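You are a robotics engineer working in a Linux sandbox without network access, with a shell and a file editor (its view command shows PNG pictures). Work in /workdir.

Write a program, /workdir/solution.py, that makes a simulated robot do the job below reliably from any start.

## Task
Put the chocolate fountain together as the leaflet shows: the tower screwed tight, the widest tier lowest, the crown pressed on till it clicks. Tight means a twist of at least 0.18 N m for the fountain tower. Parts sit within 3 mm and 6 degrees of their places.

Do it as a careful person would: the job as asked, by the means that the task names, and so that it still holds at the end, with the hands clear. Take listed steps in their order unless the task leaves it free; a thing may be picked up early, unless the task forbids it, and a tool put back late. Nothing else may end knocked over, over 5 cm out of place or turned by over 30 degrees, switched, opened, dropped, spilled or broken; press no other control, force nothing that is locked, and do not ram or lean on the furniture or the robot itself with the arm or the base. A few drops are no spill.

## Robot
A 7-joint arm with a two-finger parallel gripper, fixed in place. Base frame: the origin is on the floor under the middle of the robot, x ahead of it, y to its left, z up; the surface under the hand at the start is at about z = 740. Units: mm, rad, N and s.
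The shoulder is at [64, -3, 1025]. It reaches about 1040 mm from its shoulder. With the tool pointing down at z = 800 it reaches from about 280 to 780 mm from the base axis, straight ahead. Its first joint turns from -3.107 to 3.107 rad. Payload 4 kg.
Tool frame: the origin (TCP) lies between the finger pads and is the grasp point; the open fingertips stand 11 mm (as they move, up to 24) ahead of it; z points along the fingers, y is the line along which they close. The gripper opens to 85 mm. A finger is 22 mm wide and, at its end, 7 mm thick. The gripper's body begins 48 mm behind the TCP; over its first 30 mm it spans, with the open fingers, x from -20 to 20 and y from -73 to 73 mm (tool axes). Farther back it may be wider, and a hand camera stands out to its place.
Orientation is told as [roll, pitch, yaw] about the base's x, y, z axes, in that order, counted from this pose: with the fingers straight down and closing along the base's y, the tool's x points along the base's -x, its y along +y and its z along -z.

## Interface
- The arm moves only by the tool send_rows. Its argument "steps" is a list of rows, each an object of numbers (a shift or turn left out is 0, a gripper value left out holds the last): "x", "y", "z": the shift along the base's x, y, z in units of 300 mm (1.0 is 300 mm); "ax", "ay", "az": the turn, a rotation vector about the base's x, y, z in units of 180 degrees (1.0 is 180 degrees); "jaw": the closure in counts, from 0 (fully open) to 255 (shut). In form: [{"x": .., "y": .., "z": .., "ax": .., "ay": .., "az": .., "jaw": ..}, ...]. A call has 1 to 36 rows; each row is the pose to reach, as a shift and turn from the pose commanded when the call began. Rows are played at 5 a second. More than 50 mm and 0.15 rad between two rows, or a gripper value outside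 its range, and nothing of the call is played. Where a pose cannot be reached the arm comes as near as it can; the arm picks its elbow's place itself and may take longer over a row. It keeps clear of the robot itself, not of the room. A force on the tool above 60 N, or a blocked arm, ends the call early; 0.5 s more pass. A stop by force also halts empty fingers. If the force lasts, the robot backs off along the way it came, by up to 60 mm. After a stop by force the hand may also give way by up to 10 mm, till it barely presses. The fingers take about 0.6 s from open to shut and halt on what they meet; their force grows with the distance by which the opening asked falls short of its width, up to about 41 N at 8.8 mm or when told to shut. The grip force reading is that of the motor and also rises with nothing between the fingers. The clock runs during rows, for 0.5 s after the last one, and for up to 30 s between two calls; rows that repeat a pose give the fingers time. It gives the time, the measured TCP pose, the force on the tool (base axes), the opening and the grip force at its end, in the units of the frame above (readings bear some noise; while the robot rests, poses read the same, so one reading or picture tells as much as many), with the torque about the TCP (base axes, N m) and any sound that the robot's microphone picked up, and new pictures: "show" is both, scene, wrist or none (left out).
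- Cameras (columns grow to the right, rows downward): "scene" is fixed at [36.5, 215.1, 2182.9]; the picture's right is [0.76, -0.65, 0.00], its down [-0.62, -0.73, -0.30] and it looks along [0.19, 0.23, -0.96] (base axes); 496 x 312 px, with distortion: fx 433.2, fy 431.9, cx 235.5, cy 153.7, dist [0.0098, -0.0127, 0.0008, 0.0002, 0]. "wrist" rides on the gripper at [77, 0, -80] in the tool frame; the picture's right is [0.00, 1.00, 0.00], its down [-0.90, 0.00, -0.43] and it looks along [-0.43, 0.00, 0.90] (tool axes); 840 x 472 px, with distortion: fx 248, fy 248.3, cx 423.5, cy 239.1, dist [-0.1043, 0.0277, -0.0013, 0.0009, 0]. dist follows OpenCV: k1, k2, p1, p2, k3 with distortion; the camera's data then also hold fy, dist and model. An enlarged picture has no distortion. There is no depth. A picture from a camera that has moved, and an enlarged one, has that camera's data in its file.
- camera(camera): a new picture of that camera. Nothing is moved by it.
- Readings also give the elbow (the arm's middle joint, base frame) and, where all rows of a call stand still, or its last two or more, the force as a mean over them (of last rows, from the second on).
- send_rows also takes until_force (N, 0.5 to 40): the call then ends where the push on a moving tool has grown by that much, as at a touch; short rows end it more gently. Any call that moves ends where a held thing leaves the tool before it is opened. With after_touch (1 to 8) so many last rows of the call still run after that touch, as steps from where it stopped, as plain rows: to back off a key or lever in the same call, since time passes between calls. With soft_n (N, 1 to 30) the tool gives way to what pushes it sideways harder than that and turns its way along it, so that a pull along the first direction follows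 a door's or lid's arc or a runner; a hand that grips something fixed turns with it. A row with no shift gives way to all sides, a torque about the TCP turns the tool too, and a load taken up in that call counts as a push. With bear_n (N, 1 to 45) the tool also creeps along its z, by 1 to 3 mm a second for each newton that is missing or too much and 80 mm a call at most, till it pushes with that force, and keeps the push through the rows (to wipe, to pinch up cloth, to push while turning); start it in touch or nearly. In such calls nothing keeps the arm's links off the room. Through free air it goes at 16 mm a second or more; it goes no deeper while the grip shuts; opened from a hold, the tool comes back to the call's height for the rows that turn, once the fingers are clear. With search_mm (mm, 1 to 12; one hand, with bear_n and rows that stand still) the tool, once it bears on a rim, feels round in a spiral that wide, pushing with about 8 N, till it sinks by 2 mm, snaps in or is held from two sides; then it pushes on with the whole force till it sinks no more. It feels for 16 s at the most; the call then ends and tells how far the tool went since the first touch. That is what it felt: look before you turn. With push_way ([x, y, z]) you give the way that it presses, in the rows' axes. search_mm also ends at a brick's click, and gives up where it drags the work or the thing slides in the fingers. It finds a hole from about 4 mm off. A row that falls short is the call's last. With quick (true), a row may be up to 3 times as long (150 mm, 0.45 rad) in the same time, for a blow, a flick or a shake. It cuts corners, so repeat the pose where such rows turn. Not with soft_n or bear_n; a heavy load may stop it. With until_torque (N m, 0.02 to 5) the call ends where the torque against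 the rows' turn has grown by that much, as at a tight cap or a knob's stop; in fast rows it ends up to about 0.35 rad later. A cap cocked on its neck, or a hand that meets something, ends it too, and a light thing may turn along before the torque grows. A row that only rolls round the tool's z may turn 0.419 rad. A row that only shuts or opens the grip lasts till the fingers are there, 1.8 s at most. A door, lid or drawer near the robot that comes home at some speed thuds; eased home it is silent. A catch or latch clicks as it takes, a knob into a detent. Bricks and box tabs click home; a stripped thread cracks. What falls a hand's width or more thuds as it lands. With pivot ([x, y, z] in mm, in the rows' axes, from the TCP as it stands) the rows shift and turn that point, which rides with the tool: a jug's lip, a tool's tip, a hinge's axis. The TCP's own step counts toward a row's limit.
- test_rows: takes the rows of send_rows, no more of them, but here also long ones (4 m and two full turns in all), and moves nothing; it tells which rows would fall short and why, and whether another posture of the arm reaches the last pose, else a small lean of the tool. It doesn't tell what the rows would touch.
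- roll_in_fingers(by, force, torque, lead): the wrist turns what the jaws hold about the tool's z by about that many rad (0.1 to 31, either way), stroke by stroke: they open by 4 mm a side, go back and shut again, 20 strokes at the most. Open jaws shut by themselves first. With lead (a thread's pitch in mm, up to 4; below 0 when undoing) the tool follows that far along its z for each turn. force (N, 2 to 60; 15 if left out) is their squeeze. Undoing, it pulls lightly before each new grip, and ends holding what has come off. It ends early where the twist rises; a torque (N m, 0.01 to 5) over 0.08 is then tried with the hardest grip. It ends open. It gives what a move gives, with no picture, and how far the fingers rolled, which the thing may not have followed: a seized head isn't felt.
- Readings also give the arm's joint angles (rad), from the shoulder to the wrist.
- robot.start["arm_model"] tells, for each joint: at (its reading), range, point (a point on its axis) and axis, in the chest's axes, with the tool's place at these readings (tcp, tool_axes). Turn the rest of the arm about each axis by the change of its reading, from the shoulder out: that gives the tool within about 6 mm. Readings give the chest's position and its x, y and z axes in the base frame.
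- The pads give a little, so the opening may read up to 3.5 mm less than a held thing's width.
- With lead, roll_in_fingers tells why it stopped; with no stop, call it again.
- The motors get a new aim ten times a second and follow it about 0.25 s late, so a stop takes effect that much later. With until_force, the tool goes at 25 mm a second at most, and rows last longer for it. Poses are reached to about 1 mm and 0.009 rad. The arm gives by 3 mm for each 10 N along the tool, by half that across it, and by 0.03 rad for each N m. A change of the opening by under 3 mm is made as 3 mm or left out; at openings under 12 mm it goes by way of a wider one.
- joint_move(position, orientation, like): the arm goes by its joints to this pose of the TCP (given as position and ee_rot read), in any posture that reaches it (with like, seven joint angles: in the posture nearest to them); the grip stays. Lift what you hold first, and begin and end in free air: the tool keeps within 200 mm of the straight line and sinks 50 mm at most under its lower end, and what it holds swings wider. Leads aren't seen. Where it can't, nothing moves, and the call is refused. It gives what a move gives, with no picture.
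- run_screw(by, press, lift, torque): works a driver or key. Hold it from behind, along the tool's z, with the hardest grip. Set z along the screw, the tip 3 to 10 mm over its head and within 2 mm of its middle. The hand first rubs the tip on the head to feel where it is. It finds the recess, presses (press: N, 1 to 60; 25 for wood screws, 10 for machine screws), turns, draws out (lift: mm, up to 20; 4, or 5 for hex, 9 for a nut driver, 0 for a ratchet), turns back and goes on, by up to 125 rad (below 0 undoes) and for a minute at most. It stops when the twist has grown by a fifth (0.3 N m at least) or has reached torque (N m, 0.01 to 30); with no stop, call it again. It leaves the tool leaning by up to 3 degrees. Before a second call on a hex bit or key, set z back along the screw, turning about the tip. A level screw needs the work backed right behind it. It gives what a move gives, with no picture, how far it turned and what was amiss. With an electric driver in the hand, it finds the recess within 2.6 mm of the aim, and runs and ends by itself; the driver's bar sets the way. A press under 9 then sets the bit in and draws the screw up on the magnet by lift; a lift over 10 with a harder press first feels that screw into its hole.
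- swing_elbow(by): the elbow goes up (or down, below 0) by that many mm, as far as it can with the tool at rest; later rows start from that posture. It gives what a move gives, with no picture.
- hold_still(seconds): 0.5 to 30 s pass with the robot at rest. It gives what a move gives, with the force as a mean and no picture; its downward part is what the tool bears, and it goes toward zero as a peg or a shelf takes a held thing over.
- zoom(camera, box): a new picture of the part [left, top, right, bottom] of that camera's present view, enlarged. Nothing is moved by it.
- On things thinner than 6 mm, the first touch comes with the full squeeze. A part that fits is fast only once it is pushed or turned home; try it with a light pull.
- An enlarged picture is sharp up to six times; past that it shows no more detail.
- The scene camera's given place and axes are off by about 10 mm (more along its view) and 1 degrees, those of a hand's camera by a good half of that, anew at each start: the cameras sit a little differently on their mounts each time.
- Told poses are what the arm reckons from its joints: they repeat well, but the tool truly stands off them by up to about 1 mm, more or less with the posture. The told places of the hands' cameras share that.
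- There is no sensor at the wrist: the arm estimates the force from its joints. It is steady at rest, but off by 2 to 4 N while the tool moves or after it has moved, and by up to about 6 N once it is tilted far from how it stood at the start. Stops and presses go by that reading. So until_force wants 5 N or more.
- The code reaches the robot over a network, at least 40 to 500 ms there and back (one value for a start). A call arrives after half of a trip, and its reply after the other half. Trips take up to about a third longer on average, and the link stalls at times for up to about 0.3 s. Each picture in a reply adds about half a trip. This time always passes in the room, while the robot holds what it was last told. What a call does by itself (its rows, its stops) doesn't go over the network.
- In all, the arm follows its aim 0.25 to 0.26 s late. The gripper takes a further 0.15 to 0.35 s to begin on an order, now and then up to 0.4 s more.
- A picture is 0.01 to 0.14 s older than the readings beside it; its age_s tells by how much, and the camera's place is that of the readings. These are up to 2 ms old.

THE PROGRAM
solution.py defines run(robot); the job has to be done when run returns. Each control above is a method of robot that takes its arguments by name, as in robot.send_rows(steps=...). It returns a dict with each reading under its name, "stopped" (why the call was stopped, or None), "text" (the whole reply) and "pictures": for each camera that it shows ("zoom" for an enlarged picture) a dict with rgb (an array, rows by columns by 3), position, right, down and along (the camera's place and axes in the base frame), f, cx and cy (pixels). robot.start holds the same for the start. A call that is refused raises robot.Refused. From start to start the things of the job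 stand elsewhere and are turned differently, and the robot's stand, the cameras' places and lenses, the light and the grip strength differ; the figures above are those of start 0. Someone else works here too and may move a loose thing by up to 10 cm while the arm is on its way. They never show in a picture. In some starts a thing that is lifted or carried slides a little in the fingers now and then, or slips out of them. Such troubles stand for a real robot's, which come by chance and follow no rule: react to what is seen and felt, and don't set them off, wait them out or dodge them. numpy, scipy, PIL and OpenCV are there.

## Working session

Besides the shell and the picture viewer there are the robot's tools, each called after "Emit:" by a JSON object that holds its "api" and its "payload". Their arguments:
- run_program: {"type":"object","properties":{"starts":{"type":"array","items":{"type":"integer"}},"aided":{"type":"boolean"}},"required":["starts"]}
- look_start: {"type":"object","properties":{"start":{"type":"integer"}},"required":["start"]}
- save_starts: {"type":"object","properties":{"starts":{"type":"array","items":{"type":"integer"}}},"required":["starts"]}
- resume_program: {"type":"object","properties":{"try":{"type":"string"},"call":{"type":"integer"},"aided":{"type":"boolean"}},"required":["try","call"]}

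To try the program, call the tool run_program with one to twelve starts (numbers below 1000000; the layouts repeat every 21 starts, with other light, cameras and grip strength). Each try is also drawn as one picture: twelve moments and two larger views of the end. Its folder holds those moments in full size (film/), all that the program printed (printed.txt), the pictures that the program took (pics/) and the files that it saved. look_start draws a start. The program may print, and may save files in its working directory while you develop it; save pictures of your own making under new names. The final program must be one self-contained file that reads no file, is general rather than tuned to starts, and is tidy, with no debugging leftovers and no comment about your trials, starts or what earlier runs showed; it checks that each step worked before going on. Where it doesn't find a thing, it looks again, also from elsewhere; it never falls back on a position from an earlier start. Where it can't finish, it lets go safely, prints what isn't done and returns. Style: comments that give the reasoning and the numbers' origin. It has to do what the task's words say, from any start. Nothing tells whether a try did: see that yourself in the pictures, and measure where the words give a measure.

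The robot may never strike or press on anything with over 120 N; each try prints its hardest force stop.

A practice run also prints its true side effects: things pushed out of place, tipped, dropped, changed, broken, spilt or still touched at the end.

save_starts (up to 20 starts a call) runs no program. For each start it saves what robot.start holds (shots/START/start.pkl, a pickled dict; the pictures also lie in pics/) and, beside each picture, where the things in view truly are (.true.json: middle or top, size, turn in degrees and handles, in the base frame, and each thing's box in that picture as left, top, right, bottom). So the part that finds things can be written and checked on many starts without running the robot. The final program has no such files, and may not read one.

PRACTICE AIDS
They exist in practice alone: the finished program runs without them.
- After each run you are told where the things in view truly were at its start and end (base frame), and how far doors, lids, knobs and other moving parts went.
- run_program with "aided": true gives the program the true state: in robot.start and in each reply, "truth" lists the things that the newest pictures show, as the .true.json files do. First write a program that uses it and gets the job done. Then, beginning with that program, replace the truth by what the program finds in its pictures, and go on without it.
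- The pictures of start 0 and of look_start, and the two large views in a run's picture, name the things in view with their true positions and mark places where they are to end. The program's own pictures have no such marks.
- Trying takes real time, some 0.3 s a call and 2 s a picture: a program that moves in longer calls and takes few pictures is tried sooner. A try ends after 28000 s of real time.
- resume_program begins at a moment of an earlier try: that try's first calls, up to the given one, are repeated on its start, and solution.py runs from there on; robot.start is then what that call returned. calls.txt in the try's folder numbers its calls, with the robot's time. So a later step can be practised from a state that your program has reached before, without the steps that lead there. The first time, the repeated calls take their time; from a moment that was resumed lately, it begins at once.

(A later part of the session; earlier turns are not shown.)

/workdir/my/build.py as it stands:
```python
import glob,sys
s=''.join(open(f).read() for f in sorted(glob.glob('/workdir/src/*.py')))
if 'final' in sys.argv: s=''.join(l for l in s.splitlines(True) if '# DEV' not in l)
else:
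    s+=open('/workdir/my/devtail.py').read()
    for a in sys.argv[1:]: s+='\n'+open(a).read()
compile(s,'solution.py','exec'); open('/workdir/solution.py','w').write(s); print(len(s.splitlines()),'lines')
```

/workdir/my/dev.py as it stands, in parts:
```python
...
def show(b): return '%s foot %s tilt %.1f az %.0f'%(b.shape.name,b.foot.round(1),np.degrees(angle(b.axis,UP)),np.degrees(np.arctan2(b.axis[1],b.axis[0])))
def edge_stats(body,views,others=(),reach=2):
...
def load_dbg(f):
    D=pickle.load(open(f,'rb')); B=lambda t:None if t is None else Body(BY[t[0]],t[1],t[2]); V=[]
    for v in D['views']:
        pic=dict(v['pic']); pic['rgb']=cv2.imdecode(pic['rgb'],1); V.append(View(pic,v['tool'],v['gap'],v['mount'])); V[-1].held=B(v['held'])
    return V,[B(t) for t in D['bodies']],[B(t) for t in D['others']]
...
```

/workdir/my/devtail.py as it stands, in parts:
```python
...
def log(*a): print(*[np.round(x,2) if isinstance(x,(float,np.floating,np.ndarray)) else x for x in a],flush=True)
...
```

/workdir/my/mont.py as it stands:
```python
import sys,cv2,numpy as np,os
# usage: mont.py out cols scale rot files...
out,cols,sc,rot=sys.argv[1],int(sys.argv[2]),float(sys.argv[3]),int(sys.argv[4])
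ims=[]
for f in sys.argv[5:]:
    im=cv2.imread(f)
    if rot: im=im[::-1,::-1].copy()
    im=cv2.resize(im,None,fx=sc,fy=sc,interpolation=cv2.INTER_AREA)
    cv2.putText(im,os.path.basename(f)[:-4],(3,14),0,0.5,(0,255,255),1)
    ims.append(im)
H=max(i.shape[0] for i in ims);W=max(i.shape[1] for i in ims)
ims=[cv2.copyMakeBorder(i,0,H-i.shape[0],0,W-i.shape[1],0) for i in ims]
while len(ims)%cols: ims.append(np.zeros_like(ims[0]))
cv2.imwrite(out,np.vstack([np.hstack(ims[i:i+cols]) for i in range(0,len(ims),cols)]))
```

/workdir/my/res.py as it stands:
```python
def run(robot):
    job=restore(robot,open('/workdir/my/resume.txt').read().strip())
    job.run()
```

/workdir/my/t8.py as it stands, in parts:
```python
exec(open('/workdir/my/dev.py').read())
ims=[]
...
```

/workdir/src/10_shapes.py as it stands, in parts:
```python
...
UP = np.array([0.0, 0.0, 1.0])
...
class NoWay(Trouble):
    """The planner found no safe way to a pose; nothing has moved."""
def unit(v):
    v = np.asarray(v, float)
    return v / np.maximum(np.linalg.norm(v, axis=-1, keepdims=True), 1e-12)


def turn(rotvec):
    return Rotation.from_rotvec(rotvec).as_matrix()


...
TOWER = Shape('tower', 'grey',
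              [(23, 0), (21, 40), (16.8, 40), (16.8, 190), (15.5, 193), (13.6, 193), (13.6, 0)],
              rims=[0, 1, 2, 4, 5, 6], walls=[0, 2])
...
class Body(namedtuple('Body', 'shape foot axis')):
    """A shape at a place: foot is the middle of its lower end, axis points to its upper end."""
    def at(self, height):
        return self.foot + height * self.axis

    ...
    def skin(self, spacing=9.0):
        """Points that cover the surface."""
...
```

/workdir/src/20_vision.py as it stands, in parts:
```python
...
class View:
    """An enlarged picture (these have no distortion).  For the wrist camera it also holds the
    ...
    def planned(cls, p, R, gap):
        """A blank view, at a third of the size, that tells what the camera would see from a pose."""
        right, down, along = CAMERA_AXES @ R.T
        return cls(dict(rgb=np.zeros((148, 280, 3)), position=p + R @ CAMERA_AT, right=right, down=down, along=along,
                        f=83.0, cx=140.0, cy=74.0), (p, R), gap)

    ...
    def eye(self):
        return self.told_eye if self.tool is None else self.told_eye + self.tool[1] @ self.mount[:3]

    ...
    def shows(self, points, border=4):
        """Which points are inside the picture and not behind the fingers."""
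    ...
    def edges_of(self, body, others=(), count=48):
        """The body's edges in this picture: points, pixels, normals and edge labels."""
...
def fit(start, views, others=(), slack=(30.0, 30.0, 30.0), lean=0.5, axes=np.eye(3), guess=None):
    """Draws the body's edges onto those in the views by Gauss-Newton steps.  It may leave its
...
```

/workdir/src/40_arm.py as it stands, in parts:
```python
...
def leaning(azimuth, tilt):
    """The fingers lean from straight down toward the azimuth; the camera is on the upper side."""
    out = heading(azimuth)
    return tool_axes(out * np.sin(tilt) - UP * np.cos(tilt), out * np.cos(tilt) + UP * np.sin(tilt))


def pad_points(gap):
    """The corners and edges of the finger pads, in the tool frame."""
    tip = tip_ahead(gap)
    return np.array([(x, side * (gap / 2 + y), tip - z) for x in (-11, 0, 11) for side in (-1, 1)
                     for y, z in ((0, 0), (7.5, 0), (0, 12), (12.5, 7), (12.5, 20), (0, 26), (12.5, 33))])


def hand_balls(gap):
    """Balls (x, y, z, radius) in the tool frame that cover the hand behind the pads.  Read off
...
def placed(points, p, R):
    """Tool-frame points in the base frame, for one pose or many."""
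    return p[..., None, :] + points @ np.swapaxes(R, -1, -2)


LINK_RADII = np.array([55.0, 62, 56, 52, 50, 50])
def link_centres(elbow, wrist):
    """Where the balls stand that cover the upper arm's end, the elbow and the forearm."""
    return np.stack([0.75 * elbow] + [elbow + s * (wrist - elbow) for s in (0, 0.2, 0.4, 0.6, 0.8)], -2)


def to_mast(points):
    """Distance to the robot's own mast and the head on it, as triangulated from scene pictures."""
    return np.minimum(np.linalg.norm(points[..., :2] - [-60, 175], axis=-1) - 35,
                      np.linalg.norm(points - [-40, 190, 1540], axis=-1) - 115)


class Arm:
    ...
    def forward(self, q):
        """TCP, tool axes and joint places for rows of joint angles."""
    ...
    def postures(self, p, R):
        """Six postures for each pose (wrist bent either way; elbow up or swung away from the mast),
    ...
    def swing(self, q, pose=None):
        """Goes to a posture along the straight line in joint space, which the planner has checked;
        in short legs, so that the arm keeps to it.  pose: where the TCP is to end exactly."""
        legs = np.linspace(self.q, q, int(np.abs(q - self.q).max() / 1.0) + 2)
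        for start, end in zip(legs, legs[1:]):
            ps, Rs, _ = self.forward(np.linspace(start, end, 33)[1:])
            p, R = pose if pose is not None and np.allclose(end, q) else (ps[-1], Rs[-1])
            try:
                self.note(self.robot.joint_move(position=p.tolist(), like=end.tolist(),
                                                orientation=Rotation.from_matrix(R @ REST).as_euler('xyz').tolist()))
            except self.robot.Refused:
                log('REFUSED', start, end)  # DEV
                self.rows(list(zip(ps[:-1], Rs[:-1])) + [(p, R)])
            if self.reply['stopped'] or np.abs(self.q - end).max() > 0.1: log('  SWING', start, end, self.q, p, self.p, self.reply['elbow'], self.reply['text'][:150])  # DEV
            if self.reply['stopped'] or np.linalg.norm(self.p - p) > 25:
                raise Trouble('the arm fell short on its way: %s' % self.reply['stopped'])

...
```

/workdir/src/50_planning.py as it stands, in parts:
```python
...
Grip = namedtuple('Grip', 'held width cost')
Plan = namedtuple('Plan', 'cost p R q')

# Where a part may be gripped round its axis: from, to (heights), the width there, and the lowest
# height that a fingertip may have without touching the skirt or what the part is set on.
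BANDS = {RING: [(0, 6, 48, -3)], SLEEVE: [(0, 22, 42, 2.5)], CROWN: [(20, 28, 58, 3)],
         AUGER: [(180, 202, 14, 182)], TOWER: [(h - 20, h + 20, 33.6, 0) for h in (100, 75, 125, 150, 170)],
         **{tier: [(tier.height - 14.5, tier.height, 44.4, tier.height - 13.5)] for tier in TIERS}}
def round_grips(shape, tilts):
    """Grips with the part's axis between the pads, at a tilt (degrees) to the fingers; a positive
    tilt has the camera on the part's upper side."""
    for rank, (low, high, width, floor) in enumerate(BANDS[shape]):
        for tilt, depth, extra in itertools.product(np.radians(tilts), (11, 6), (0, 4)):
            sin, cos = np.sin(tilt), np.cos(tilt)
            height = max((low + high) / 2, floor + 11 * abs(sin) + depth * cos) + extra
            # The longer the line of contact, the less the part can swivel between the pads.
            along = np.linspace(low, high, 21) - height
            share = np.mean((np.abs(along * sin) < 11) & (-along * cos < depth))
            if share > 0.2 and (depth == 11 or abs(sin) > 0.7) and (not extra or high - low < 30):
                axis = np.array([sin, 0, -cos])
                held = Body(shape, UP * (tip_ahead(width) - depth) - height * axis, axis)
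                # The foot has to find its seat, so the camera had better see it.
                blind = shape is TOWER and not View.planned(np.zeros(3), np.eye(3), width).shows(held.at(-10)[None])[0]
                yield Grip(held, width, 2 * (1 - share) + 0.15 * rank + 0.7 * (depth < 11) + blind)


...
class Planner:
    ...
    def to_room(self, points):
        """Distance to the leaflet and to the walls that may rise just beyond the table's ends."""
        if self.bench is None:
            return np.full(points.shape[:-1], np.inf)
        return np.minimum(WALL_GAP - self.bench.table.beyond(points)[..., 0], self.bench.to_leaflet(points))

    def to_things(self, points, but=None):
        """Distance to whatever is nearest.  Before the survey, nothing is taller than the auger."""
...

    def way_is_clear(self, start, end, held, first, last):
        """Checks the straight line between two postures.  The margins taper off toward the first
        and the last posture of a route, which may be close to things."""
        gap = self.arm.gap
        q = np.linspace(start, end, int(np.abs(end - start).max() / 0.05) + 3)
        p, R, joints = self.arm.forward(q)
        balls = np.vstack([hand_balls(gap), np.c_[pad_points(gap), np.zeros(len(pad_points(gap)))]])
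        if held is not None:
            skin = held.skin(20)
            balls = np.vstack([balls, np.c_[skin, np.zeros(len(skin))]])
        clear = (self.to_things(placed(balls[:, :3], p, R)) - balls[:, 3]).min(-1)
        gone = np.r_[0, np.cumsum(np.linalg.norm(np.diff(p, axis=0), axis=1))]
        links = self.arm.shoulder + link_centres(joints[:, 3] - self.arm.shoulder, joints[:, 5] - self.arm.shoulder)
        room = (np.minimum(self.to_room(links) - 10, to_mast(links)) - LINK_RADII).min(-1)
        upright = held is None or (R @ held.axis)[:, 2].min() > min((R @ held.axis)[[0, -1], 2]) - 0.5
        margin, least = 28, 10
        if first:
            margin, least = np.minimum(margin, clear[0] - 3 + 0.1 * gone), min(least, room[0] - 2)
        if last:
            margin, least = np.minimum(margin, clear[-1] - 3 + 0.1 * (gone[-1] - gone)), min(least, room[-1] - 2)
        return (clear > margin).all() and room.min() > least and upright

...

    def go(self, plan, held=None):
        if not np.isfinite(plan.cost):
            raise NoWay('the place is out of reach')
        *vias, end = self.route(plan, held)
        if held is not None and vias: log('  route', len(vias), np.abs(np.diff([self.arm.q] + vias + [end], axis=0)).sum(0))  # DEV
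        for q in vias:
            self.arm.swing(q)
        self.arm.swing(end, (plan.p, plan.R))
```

Emit:
{"api": "run_program", "payload": {"starts": [0,3], "aided": true}}

```text
start 0: the program crashed; ended at 467 s after 200 calls; force stops 0; side effects: none; picture: runs/022_start0/film.png
truly, at the start (base frame, mm): fountain motor middle [261.0, 524.0, 806.0], turned -45.0 degrees; fountain bowl middle [114.0, 788.0, 773.0], turned -45.0 degrees; sealing ring middle [263.0, 719.0, 763.0], turned -45.0 degrees; spiral auger middle [523.0, 456.0, 853.0], turned -45.0 degrees; widest tier middle [85.0, 596.0, 770.0], turned -45.0 degrees; spacer sleeve middle [226.0, 380.0, 763.0], turned 138.0 degrees; wide tier middle [329.0, 344.0, 769.0], turned -45.0 degrees; spacer sleeve middle [611.0, 320.0, 763.0], turned -144.0 degrees; narrow tier middle [-34.0, 688.0, 768.0], turned -45.0 degrees; spacer sleeve middle [543.0, 357.0, 763.0], turned -42.0 degrees; narrowest tier middle [411.0, 243.0, 767.0], turned -45.0 degrees; fountain tower middle [429.0, 513.0, 772.0], turned -118.0 degrees; fountain crown middle [496.0, 197.0, 766.0], turned -34.0 degrees; fountain board middle [275.0, 538.0, 766.0], turned -45.0 degrees
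truly, at the end (base frame, mm): fountain motor middle [261.0, 524.0, 806.0], turned -45.0 degrees; fountain bowl middle [260.0, 524.0, 858.0], turned -22.0 degrees; spiral auger middle [259.0, 525.0, 961.0], turned 105.0 degrees; widest tier middle [261.0, 525.0, 887.0], turned -111.0 degrees; spacer sleeve middle [226.0, 380.0, 763.0], turned 138.0 degrees; wide tier middle [329.0, 344.0, 769.0], turned -45.0 degrees; spacer sleeve middle [611.0, 320.0, 763.0], turned -144.0 degrees; narrow tier middle [-34.0, 688.0, 768.0], turned -45.0 degrees; spacer sleeve middle [543.0, 357.0, 763.0], turned -42.0 degrees; narrowest tier middle [411.0, 243.0, 767.0], turned -45.0 degrees; fountain tower middle [261.0, 524.0, 943.0], turned -143.0 degrees; fountain crown middle [496.0, 197.0, 766.0], turned -34.0 degrees; fountain board middle [275.0, 538.0, 766.0], turned -45.0 degrees; fountain leaflet middle [361.0, 913.0, 873.0], turned -41.0 degrees
.51 -0.54  1.37 -1.21 -0.77  0.79]
  SWING [ 1.08  0.39 -0.53  1.44 -0.54  0.21  0.44] [ 1.25  0.51 -0.54  1.37 -1.21 -0.77  0.79] [ 1.53  0.45 -0.07  1.39 -1.3  -0.6   0.69] [ 217.48  748.94 1292.17] [ 217.   748.7 1291.5] [72.0, 183.0, 1403.9] clock: 432.9
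position: [217.0, 748.7, 1291.5]
ee_rot: [-1.388, 1.031, 2.751]
wrist_force: [1.3, 2.5, -2.6]
torque: [-0.13, -0.27, 0.0]
finger_gap: 43.
  held [ 0.66  0.9  -0.56] [0.23 1.05 0.4 ] y 0.68 0.01 0.89 0.98
    [dbg 030 held]
  route 1 [0.16 0.09 0.56 0.52 0.05 0.27 0.32]
  vantage -30.59 -159.21 0.47 46
  vantage -110.31 -34.96 0.0 46
  guide [-1.91  0.69  1.7 ] 0.81 0.0
    [dbg 031 guide]
  held [ 0.03 -0.03 -0.03] [ 0.01 -0.01  0.01] y 0.66 0.01 0.88 0.97
    [dbg 032 held]
  above [ -0.65  -0.06 207.93] [-0.6, 2.2, -2.5]
  TRUTH fountain motor [261.0, 524.0, 806.0] [752.0, 860.0] tilt 0 yaw -45.0
  TRUTH widest tier [260.0, 525.0, 1094.0] [1075.0, 1113.0] tilt 1 yaw -111.0
  down stopped in row 36: the force o [ 0.75 -0.56  1.03] [-0.5, 1.4, -1.4] [-0.37, -0.49, -0.14] []
  held [ 0.16 -0.02 -0.21] [ 0.02 -0.11  0.03] y 0.65 0.01 0.85 0.94
    [dbg 033 held]
  part at widest tier foot [261.6 524.7 869.3] tilt 0.5 az -149 seat [260.27 524.5  868.5 ]
  TRUTH fountain motor [261.0, 524.0, 806.0] [752.0, 860.0] tilt 0 yaw -45.0
  TRUTH widest tier [261.0, 525.0, 887.0] [869.0, 905.0] tilt 0 yaw -111.0
== checkpoint 199 spacer sleeve t=465 real 249
grip spacer sleeve 2.0 tilt 60.0 [-18.64   0.    21.73] open 60
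Traceback (most recent call last):
  File "solution.py", line 1494, in run
    def run(robot): _run(Counter(robot))
                    ~~~~^^^^^^^^^^^^^^^^
  File "solution.py", line 1443, in run
    Job(robot).run()
    ~~~~~~~~~~~~~~^^
  File "solution.py", line 1434, in run
    self.fetch(self.steps[0])
    ~~~~~~~~~~^^^^^^^^^^^^^^^
  File "solution.py", line 1298, in fetch
    self.take(body, *choice[:3])
    ~~~~~~~~~^^^^^^^^^^^^^^^^^^^
  File "solution.py", line 1306, in take
    planner.go(plan)
    ~~~~~~~~~~^^^^^^
  File "solution.py", line 1099, in go
    *vias, end = self.route(plan, held)
                 ~~~~~~~~~~^^^^^^^^^^^^
  File "solution.py", line 1084, in route
    raise NoWay('there is no clear way for the arm')
<run_path>.NoWay: there is no clear way for the arm

start 3: the program crashed; ended at 165 s after 98 calls; force stops 0; side effects: none; picture: runs/022_start3/film.png
truly, at the start (base frame, mm): fountain motor middle [283.0, 304.0, 806.0], turned 136.0 degrees; fountain bowl middle [199.0, 646.0, 773.0], turned -45.0 degrees; sealing ring middle [347.0, 575.0, 763.0], turned -45.0 degrees; spiral auger middle [605.0, 310.0, 853.0], turned -45.0 degrees; widest tier middle [169.0, 453.0, 770.0], turned -45.0 degrees; spacer sleeve middle [698.0, 150.0, 758.0], turned 98.0 degrees; wide tier middle [460.0, 250.0, 769.0], turned -126.0 degrees; spacer sleeve middle [405.0, 407.0, 763.0], turned 2.0 degrees; narrow tier middle [50.0, 547.0, 768.0], turned -45.0 degrees; spacer sleeve middle [758.0, 241.0, 758.0], turned 34.0 degrees; narrowest tier middle [535.0, 120.0, 767.0], turned 141.0 degrees; fountain tower middle [332.0, 442.0, 772.0], turned -157.0 degrees; fountain crown middle [629.0, 192.0, 766.0], turned 129.0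 degrees; fountain board middle [358.0, 395.0, 766.0], turned -45.0 degrees
truly, at the end (base frame, mm): fountain motor middle [283.0, 304.0, 806.0], turned 136.0 degrees; fountain bowl middle [282.0, 304.0, 858.0], turned -16.0 degrees; sealing ring middle [283.0, 305.0, 844.0], turned -56.0 degrees; spiral auger middle [605.0, 310.0, 853.0], turned -45.0 degrees; widest tier middle [169.0, 453.0, 770.0], turned -45.0 degrees; spacer sleeve middle [698.0, 150.0, 758.0], turned 98.0 degrees; wide tier middle [460.0, 250.0, 769.0], turned -126.0 degrees; spacer sleeve middle [405.0, 407.0, 763.0], turned 2.0 degrees; narrow tier middle [50.0, 547.0, 768.0], turned -45.0 degrees; spacer sleeve middle [758.0, 241.0, 758.0], turned 34.0 degrees; narrowest tier middle [535.0, 120.0, 767.0], turned 141.0 degrees; fountain tower middle [339.0, 426.0, 772.0], turned -70.0 degrees; fountain crown middle [629.0, 192.0, 766.0], turned 129.0 degrees; fountain board middle [358.0, 395.0, 766.0], turned -45.0 degrees; fountain leaflet middle [478.0, 726.0, 873.0], turned -51.0 degrees
 806.0] [752.0, 860.0] tilt 0 yaw 136.0
  TRUTH fountain bowl [282.0, 304.0, 858.0] [837.0, 879.0] tilt 0 yaw -16.0
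== checkpoint 67 sealing ring t=128 real 59
grip sealing ring 0.91 tilt 0.0 [ 0.    0.   22.06] open 66
  seen sealing ring foot [348.1 574.  760.2] tilt 0.5 az -75 moved [ 0.28 -2.02 -0.9 ] 0.96 0.98
    [dbg 008 take]
  seen sealing ring foot [348.1 573.9 760. ] tilt 0.3 az -90 moved [-0.08 -0.14 -0.26] 0.97 0.99
    [dbg 009 take]
  gap 48.0 5.4 [1.7, -0.4, -0.3]
  route 1 [0.16 0.69 0.01 0.93 0.02 0.34 0.24]
  held [-0.51  0.31 -0.96] [-0.93 -0.58  0.01] y -0.34 -0.02 0.97 0.99
    [dbg 010 held]
  vantage 20.5 -35.58 0.0 54
  vantage -20.35 -34.68 0.0 54
  guide [-0.02 -0.58 -0.14] 0.81 0.0
    [dbg 011 guide]
  held [ 0.01 -0.01 -0.02] [-0.09  0.01 -0.  ] y -0.36 -0.02 0.97 0.99
    [dbg 012 held]
  above [-0.01 -0.6  53.28] [1.4, -0.9, 1.5]
  TRUTH fountain motor [283.0, 304.0, 806.0] [752.0, 860.0] tilt 0 yaw 136.0
  TRUTH sealing ring [282.0, 304.0, 897.0] [894.0, 900.0] tilt 0 yaw -56.0
  down stopped in row 10: the force o [ 0.19 -0.3   0.78] [-0.3, -0.3, 0.7] [-0.05, 0.04, 0.05] []
  held [-0.03 -0.    0.16] [ 0.05 -0.01  0.  ] y -0.35 -0.02 0.98 0.96
    [dbg 013 held]
  part at sealing ring foot [283.  302.7 840.8] tilt 0.1 az -128 seat [282.95 302.99 840.5 ]
  TRUTH fountain motor [283.0, 304.0, 806.0] [752.0, 860.0] tilt 0 yaw 136.0
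  TRUTH sealing ring [283.0, 305.0, 844.0] [841.0, 847.0] tilt 0 yaw -56.0
== checkpoint 93 tower t=156 real 78
grip tower 2.44 tilt 75.0 [-72.44   0.    31.36] open 51.6
  seen tower foot [420.5 482.4 774.9] tilt 91.3 az -156 moved [-0.33  0.52  0.38] 0.16 0.29
    [dbg 014 take]
Traceback (most recent call last):
  File "solution.py", line 1494, in run
    def run(robot): _run(Counter(robot))
                    ~~~~^^^^^^^^^^^^^^^^
  File "solution.py", line 1443, in run
    Job(robot).run()
    ~~~~~~~~~~~~~~^^
  File "solution.py", line 1434, in run
    self.fetch(self.steps[0])
    ~~~~~~~~~~^^^^^^^^^^^^^^^
  File "solution.py", line 1298, in fetch
    self.take(body, *choice[:3])
    ~~~~~~~~~^^^^^^^^^^^^^^^^^^^
  File "solution.py", line 1315, in take
    raise Trouble('the %s is no longer where it was' % body.shape.name)
<run_path>.Trouble: the tower is no longer where it was
```

```bash
cd /workdir && grep -n -A42 "checkpoint .* tower" runs/022_start0/printed.txt | cut -c1-200 | grep -v dbg; ls runs/022_start0/dbg | grep jpg | tail -22 | tr '\n' ' '; python3 my/mont.py my/m.png 2 0.9 0 runs/022_start0/dbg/031_guide0.jpg runs/022_start0/dbg/031_guide1.jpg runs/022_start0/dbg/025_guide0.jpg runs/022_start0/dbg/024_held0.jpg runs/022_start0/dbg/033_held0.jpg  runs/022_start0/dbg/020_take0.jpg
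```

```text
82:== checkpoint 88 tower t=155 real 82
83-grip tower 3.73 tilt 75.0 [-120.74    0.     49.3 ] open 51.6
84-  seen tower foot [468.2 601.5 774.6] tilt 91.2 az -117 moved [-5.78  0.99  1.15] 0.8 0.85
86-  seen tower foot [468.4 601.3 774.6] tilt 91.2 az -117 moved [ 0.16 -0.12 -0.13] 0.81 0.87
88-  gap 33.5 40.8 [0.1, -0.3, 1.0]
89-  route 2 [0.85 1.07 0.6  0.35 2.05 0.97 0.67]
90-  held [ 0.27  0.23 -0.38] [ 0.04 -0.21  0.16] y 0.86 0.0 0.83 0.95
92-  vantage 40.32 0.69 0.01 54
93-  vantage -20.48 -0.5 0.0 54
94-  guide [-0.9   0.37  0.88] 0.77 0.0
96-  held [-0.01 -0.03 -0.01] [ 0.   -0.02  0.01] y 0.86 0.0 0.83 0.93
98-  above [ 0.08 -0.43 36.61] [-0.8, 2.3, -1.7]
99-  TRUTH fountain motor [261.0, 524.0, 806.0] [752.0, 860.0] tilt 0 yaw -45.0
100-  TRUTH fountain tower [262.0, 526.0, 989.0] [892.0, 1085.0] tilt 0 yaw -138.0
101-  down stopped in row 7: the force on [-1.02 -1.63  0.61] [-1.2, 0.0, -0.1] [-0.26, -0.32, -0.26] []
102-  held [-0.13 -0.48 -0.01] [ 0.05 -0.07  0.2 ] y 0.72 0.01 0.75 0.98
104-  part at tower foot [260.7 524.4 856.3] tilt 0.3 az -131 seat [260.94 524.9  856.  ]
105-  TRUTH fountain motor [261.0, 524.0, 806.0] [752.0, 860.0] tilt 0 yaw -45.0
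106-  TRUTH fountain tower [261.0, 524.0, 952.0] [856.0, 1049.0] tilt 0 yaw -138.0
107-  seen tower foot [261.4 524.4 857.8] tilt 0.3 az -145 moved [ 0.04 -0.79  1.77] 0.84 0.95
109-  seen tower foot [261.4 524.2 857.4] tilt 0.3 az -151 moved [-0.03 -0.14 -0.4 ] 0.82 0.93
111-  gap 34.0 40.6 [0.2, 2.0, 0.9]
112-  rolled 10.0 None [ 261.2  524.3 1035.8] []
113-  rolled 8.41 the twist at the wrist rose to the torque asked for [ 259.4  525.4 1031.2] []
114-  TRUTH fountain motor [261.0, 524.0, 806.0] [752.0, 860.0] tilt 0 yaw -45.0
115-  TRUTH fountain tower [261.0, 524.0, 943.0] [847.0, 1040.0] tilt 0 yaw -143.0
116-== checkpoint 133 auger t=335 real 177
117-grip auger 0.74 tilt 45.0 [-139.69    0.    152.77] open 32
118-  seen auger foot [524.4 455.8 752.4] tilt 0.6 az -170 moved [ 0.65  0.29 -0.23] 0.86 0.81
120-  seen auger foot [522.4 454.8 751. ] tilt 0.2 az 76 moved [-1.04 -0.49 -1.42] 0.91 0.85
122-  gap 13.5 41.3 [-1.0, 2.7, -2.6]
123-  route 1 [0.62 0.58 0.03 0.27 1.62 0.54 2.99]
124-  held [-0.55  1.43 -0.4 ] [ 0.01 -0.16  0.01] y 0.8 0.0 0.9 0.9
015_take0.jpg 016_held0.jpg 017_guide0.jpg 017_guide1.jpg 018_held0.jpg 019_held0.jpg 020_take0.jpg 021_take0.jpg 022_take0.jpg 023_take0.jpg 024_held0.jpg 025_guide0.jpg 025_guide1.jpg 026_held0.jpg 027_held0.jpg 028_take0.jpg 029_take0.jpg 030_held0.jpg 031_guide0.jpg 031_guide1.jpg 032_held0.jpg 033_held0.jpg 
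```

View /workdir/my/m.png

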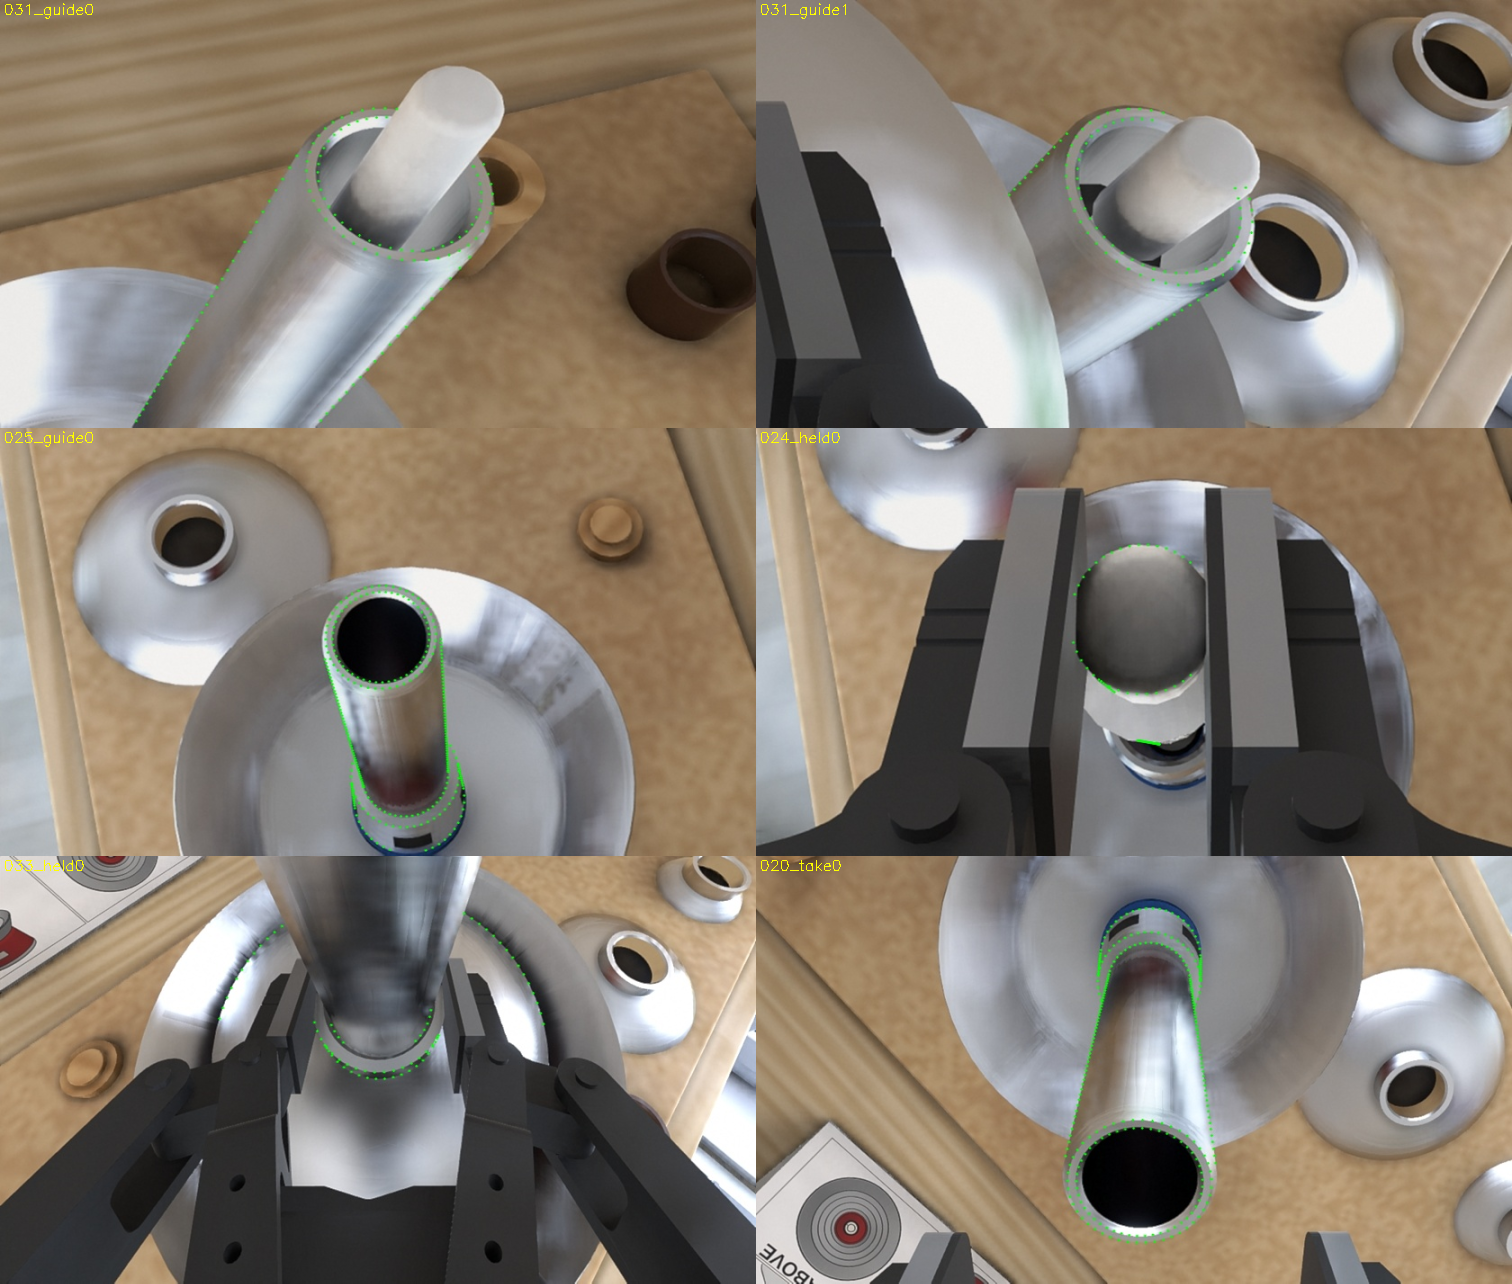

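```bash
cd /workdir && cat > my/t9.py <<'EOF'
exec(open('/workdir/my/dev.py').read())
R='runs/022_start0/dbg/'
V1,(b,),O1=load_dbg(R+'025_guide.pkl'); V2,_,O2=load_dbg(R+'031_guide.pkl')
for V,O in((V1,O1),(V2,O2)):
    t=Body(TOWER,np.array([261.3,524.4,846.7]),UP); r=fit(t,V,O,slack=(3,3,.01),lean=.0001); print(show(r.body),r.match); edge_stats(r.body,V,O,1)
V=load_dbg(R+'020_take.pkl')[0]+load_dbg(R+'021_take.pkl')[0]; O=O1
t=Body(TOWER,np.array([261.3,524.4,856.]),UP); r=fit(t,V,O,slack=(3,3,.01),lean=.0001); print(show(r.body),r.match); edge_stats(r.body,V,O,1)
R='runs/020_start3/dbg/'
V=load_dbg(R+'001_take.pkl')[0]+load_dbg(R+'002_take.pkl')[0]
t=Body(TOWER,np.array([282.8,303.6,856.]),UP); r=fit(t,V,[],slack=(3,3,.01),lean=.0001); print(show(r.body),r.match); edge_stats(r.body,V,[],1)
EOF
python3 my/t9.py
```

```text
tower foot [261.8 524.5 846.7] tilt 0.0 az -29 0.8283463654540187
   edge 0 [23.  0.] ->  [22.84 -0.79] n 32 inl 0.84 str 0.70
   edge 1 [21. 40.] ->  [21.04 40.91] n 53 inl 0.79 str 0.10
   edge 2 [16.8 40. ] ->  [16.8  41.26] n 46 inl 1.00 str 0.37
   edge 4 [ 15.5 193. ] ->  [ 15.52 193.29] n 96 inl 0.89 str 0.17
   edge 5 [ 13.6 193. ] ->  [ 13.83 193.81] n 96 inl 0.85 str 0.50
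   edge 100 [23.  0.] ->  [23.09  0.01] n 48 inl 0.88 str 0.31
   edge 102 [16.8 40. ] ->  [16.93 40.  ] n 188 inl 0.98 str 0.50
tower foot [261.1 524.1 846.7] tilt 0.0 az -98 0.6944019089174126
   edge 4 [ 15.5 193. ] ->  [ 15.48 193.37] n 81 inl 0.49 str 0.18
   edge 5 [ 13.6 193. ] ->  [ 13.67 193.31] n 78 inl 0.58 str 0.11
   edge 102 [16.8 40. ] ->  [16.76 40.  ] n 73 inl 0.32 str 0.33
tower foot [260.3 524.7 856. ] tilt 0.0 az 159 0.7224547708612051
   edge 0 [23.  0.] ->  [22.48 -3.53] n 46 inl 0.67 str 0.73
   edge 1 [21. 40.] ->  [21.44 40.44] n 62 inl 0.53 str 0.08
   edge 2 [16.8 40. ] ->  [16.14 36.79] n 42 inl 0.64 str 0.29
   edge 4 [ 15.5 193. ] ->  [ 15.61 193.02] n 96 inl 0.86 str 0.17
   edge 5 [ 13.6 193. ] ->  [ 13.88 193.07] n 96 inl 0.89 str 0.54
   edge 100 [23.  0.] ->  [22.41 -0.03] n 48 inl 0.56 str 0.06
   edge 102 [16.8 40. ] ->  [17.15 40.  ] n 188 inl 0.42 str 0.41
tower foot [283.2 304.  856. ] tilt 0.0 az 61 0.6467875296736216
   edge 0 [23.  0.] ->  [23.34 -0.09] n 46 inl 0.96 str 0.41
   edge 1 [21. 40.] ->  [21.18 39.68] n 62 inl 0.63 str 0.06
   edge 2 [16.8 40. ] ->  [17.18 40.17] n 42 inl 0.60 str 0.08
   edge 4 [ 15.5 193. ] ->  [ 15.54 193.13] n 96 inl 0.89 str 0.21
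   edge 5 [ 13.6 193. ] ->  [ 13.89 193.17] n 96 inl 0.84 str 0.38
   edge 100 [23.  0.] ->  [23.36  0.02] n 48 inl 0.71 str 0.24
   edge 102 [16.8 40. ] ->  [17.01 40.  ] n 188 inl 0.79 str 0.23
```

```bash
cd /workdir && python3 - <<'EOF'
p='/workdir/src/10_shapes.py'; s=open(p).read()
s=s.replace("[(23, 0), (21, 40), (16.8, 40), (16.8, 190), (15.5, 193), (13.6, 193), (13.6, 0)]","[(23.1, 0), (21.1, 40), (17, 40), (17, 190), (15.55, 193), (13.85, 193), (13.85, 0)]")
open(p,'w').write(s)

p='/workdir/src/50_planning.py'; s=open(p).read()
s=s.replace("33.6, 0) for h","34, 0) for h")
s=s.replace('''                # The foot has to find its seat, so the camera had better see it.
                blind = shape is TOWER and not View.planned(np.zeros(3), np.eye(3), width).shows(held.at(-10)[None])[0]
''','''                # The foot of a long part has to find its seat, so the camera had better see it.
                edges = View.planned(np.zeros(3), np.eye(3), width).edges_of(held)[0]
                blind = shape.height > 100 and not ((edges - held.foot) @ axis < 15).any()
''',1)
i=s.index('    def way_is_clear'); j=s.index('    def go(self')
s=s[:i]+'''    def clearances(self, q, held):
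        """For postures: the TCP, the tool's axes, and the clearance of the hand and of the links."""
        arm = self.arm
        p, R, joints = arm.forward(q)
        points = pad_points(arm.gap) if held is None else np.vstack([pad_points(arm.gap), held.skin(20)])
        balls = np.vstack([hand_balls(arm.gap), np.c_[points, np.zeros(len(points))]])
        links = arm.shoulder + link_centres(joints[:, 3] - arm.shoulder, joints[:, 5] - arm.shoulder)
        return (p, R, (self.to_things(placed(balls[:, :3], p, R)) - balls[:, 3]).min(-1),
                (np.minimum(self.to_room(links) - 10, to_mast(links)) - LINK_RADII).min(-1))

    def way_is_clear(self, start, end, held, first, last):
        """Checks the straight line between two postures.  The margins taper off toward the first
        and the last posture of a route, which may be close to things."""
        p, R, hand, links = self.clearances(np.linspace(start, end, int(np.abs(end - start).max() / 0.05) + 3), held)
        gone = np.r_[0, np.cumsum(np.linalg.norm(np.diff(p, axis=0), axis=1))]
        margin, least = HAND_MARGIN, LINK_MARGIN
        if first:
            margin, least = np.minimum(margin, hand[0] - 3 + 0.07 * gone), min(least, links[0] - 2)
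        if last:
            margin, least = np.minimum(margin, hand[-1] - 3 + 0.07 * (gone[-1] - gone)), min(least, links[-1] - 2)
        upright = held is None or (R @ held.axis)[:, 2].min() > min((R @ held.axis)[[0, -1], 2]) - 0.5
        return (hand > margin).all() and links.min() > least and upright

    def waypoints(self, p, R, q, held, strays):
        """Clear postures round a pose: higher, further back, further in, turned straight out from
        the shoulder, and so many strays that are drawn at random."""
        draw = np.random.default_rng(strays).standard_normal
        steps = np.array(list(itertools.product((0, 70, 150, 240, 330), (0, 70), (0, 120))))
        places = p + steps @ [UP, -R[:, 2], unit((self.arm.shoulder + [250, 250, 0] - p) * [1, 1, 0])]
        turned = leaning(np.arctan2(*(p - self.arm.shoulder)[1::-1]), 0.2)
        qs, cost, _ = self.arm.postures(
            np.vstack([places, places[8:], p + 150 * UP + 110 * draw((strays, 3))]),
            np.concatenate([[R] * 20 + [turned] * 12, turn(0.5 * draw((strays + 1, 3)))[1:] @ R]))
        kind = (0.2 * cost + np.abs(qs - q).sum(-1)).argmin(0)
        qs = np.array([q] + [qs[k, i] for i, k in enumerate(kind) if np.isfinite(cost[k, i])])
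        _, _, hand, links = self.clearances(qs, held)
        return list(qs[(hand > HAND_MARGIN) & (links > LINK_MARGIN)])

    def route(self, plan, held=None):
        """The shortest chain of postures to the plan's.  Legs are checked only once they are wanted."""
        arm = self.arm
        if self.way_is_clear(arm.q, plan.q, held, True, True):
            return [plan.q]
        for strays in (0, 40, 120):
            nodes = np.array([arm.q] + self.waypoints(arm.p, arm.R, arm.q, held, strays)
                             + self.waypoints(*plan[1:], held, strays) + [plan.q])
            lengths = np.linalg.norm((nodes[:, None] - nodes) * [1, 1, 0.5, 1, 0.5, 0.5, 0.3], axis=-1) ** 1.2 + 0.25
            checked = set()
            for _ in range(250 + 5 * strays):
                before = dijkstra(lengths, indices=0, return_predecessors=True)[1]
                if before[-1] < 0:
                    break
                path = [len(nodes) - 1]
                while path[0]:
                    path.insert(0, before[path[0]])
                for leg in zip(path, path[1:]):
                    if leg not in checked and not self.way_is_clear(*nodes[list(leg)], held, leg[0] == 0, leg[1] == path[-1]):
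                        lengths[leg] = np.inf
                        break
                    checked.add(leg)
                else:
                    if strays: log('  strays', strays, _)  # DEV
                    return nodes[path[1:]]
        raise NoWay('there is no clear way for the arm')

'''+s[j:]
s=s.replace('''Plan = namedtuple('Plan', 'cost p R q')
''','''Plan = namedtuple('Plan', 'cost p R q')
HAND_MARGIN, LINK_MARGIN = 28.0, 10.0      # kept clear on the way; joint moves stray by less
''',1)
open(p,'w').write(s)
p='/workdir/src/40_arm.py'; s=open(p).read()
s=s.replace("np.abs(q - self.q).max() / 1.0) + 2)","np.abs(q - self.q).max() / 0.8) + 2)")
s=s.replace("np.abs(self.q - end).max() > 0.1: log('  SWING', start, end, self.q, p, self.p, self.reply['elbow'], self.reply['text'][:150])","np.abs(self.q - end).max() > 0.3: log('  SWING', end, self.q, self.reply['stopped'])")
open(p,'w').write(s)
EOF
echo /workdir/runs/022_start0/state_199.pkl > my/resume.txt; python3 my/build.py my/res.py
```

```text
1515 lines
```

Emit:
{"api": "resume_program", "payload": {"try": "022_start0", "call": 199, "aided": true}}

```text
start 0: the program ran to its end; ended at 867 s after 235 calls; force stops 0; side effects: none; picture: runs/023_start0/film.png
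truly, at the start (base frame, mm): fountain motor middle [261.0, 524.0, 806.0], turned -45.0 degrees; fountain bowl middle [114.0, 788.0, 773.0], turned -45.0 degrees; sealing ring middle [263.0, 719.0, 763.0], turned -45.0 degrees; spiral auger middle [523.0, 456.0, 853.0], turned -45.0 degrees; widest tier middle [85.0, 596.0, 770.0], turned -45.0 degrees; spacer sleeve middle [226.0, 380.0, 763.0], turned 138.0 degrees; wide tier middle [329.0, 344.0, 769.0], turned -45.0 degrees; spacer sleeve middle [611.0, 320.0, 763.0], turned -144.0 degrees; narrow tier middle [-34.0, 688.0, 768.0], turned -45.0 degrees; spacer sleeve middle [543.0, 357.0, 763.0], turned -42.0 degrees; narrowest tier middle [411.0, 243.0, 767.0], turned -45.0 degrees; fountain tower middle [429.0, 513.0, 772.0], turned -118.0 degrees; fountain crown middle [496.0, 197.0, 766.0], turned -34.0 degrees; fountain board middle [275.0, 538.0, 766.0], turned -45.0 degrees
truly, at the end (base frame, mm): fountain motor middle [261.0, 524.0, 806.0], turned -45.0 degrees; fountain bowl middle [260.0, 524.0, 858.0], turned -22.0 degrees; spiral auger middle [261.0, 523.0, 961.0], turned 97.0 degrees; widest tier middle [261.0, 525.0, 887.0], turned -111.0 degrees; wide tier middle [260.0, 525.0, 928.0], turned 56.0 degrees; narrow tier middle [260.0, 525.0, 969.0], turned -82.0 degrees; narrowest tier middle [261.0, 525.0, 1010.0], turned 68.0 degrees; fountain tower middle [261.0, 524.0, 943.0], turned -144.0 degrees; fountain crown middle [261.0, 524.0, 1042.0], turned 7.0 degrees; fountain board middle [275.0, 539.0, 766.0], turned -45.0 degrees
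05] ['heard: snap']
  TRUTH fountain motor [261.0, 524.0, 806.0] [752.0, 860.0] tilt 0 yaw -45.0
  TRUTH fountain crown [261.0, 524.0, 1042.0] [1028.0, 1056.0] tilt 0 yaw 13.0
== checkpoint 425 crown t=849 real 363
  press 10 stopped in row 6: the force on the tool changed by as much as was asked; the commanded pose now lies on the row's line, as far along as the tool got [ 0.35 -0.51  1.04] [-1.3, 0.2, -0.3] [] ['stopped', 'text', 'clock', 'position', 'ee_rot', 'wrist_force', 'torque', 'finger_gap', 'grip_force', 'joint angles', 'elbow', "joints allow a turn about the tool's z of", 'chest position', 'chest axes', 'stopped in row 6', 'truth', 'pictures']
  press 16 stopped in row 8: the force on the tool changed by as much as was asked; the commanded pose now lies on the row's line, as far along as the tool got [ 0.45 -0.51  0.74] [-0.3, -0.5, -0.1] [] ['stopped', 'text', 'clock', 'position', 'ee_rot', 'wrist_force', 'torque', 'finger_gap', 'grip_force', 'joint angles', 'elbow', "joints allow a turn about the tool's z of", 'chest position', 'chest axes', 'stopped in row 8', 'truth', 'pictures']
  press 22 stopped in row 9: the force on the tool changed by as much as was asked; the commanded pose now lies on the row's line, as far along as the tool got [ 0.45 -0.51  0.74] [-0.3, -1.2, 0.4] [] ['stopped', 'text', 'clock', 'position', 'ee_rot', 'wrist_force', 'torque', 'finger_gap', 'grip_force', 'joint angles', 'elbow', "joints allow a turn about the tool's z of", 'chest position', 'chest axes', 'stopped in row 9', 'truth', 'pictures']
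  press 28 None [ 0.45 -0.41  0.64] [-0.8, -3.6, 22.6] [] ['stopped', 'text', 'clock', 'position', 'ee_rot', 'wrist_force', 'torque', 'finger_gap', 'grip_force', 'joint angles', 'elbow', "joints allow a turn about the tool's z of", 'chest position', 'chest axes', 'truth', 'pictures']
  press 34 None [  0.55  -0.71 -12.46] [-1.5, -4.8, 25.3] [] ['stopped', 'text', 'clock', 'position', 'ee_rot', 'wrist_force', 'torque', 'finger_gap', 'grip_force', 'joint angles', 'elbow', "joints allow a turn about the tool's z of", 'chest position', 'chest axes', 'truth', 'pictures']
  held [1.59 0.62 5.1 ] [-0.12 -4.88  0.07] y 1.64 -0.01 0.3 0.0
    [dbg 042 held]
  part at crown foot [ 261.9  525.9 1008.9] tilt 5.0 az 172 seat [ 261.12  525.66 1027.5 ]
  TRUTH fountain motor [261.0, 524.0, 806.0] [752.0, 860.0] tilt 0 yaw -45.0
  TRUTH fountain crown [261.0, 524.0, 1042.0] [1028.0, 1056.0] tilt 0 yaw 7.0
== checkpoint 434 end t=866 real 380
```

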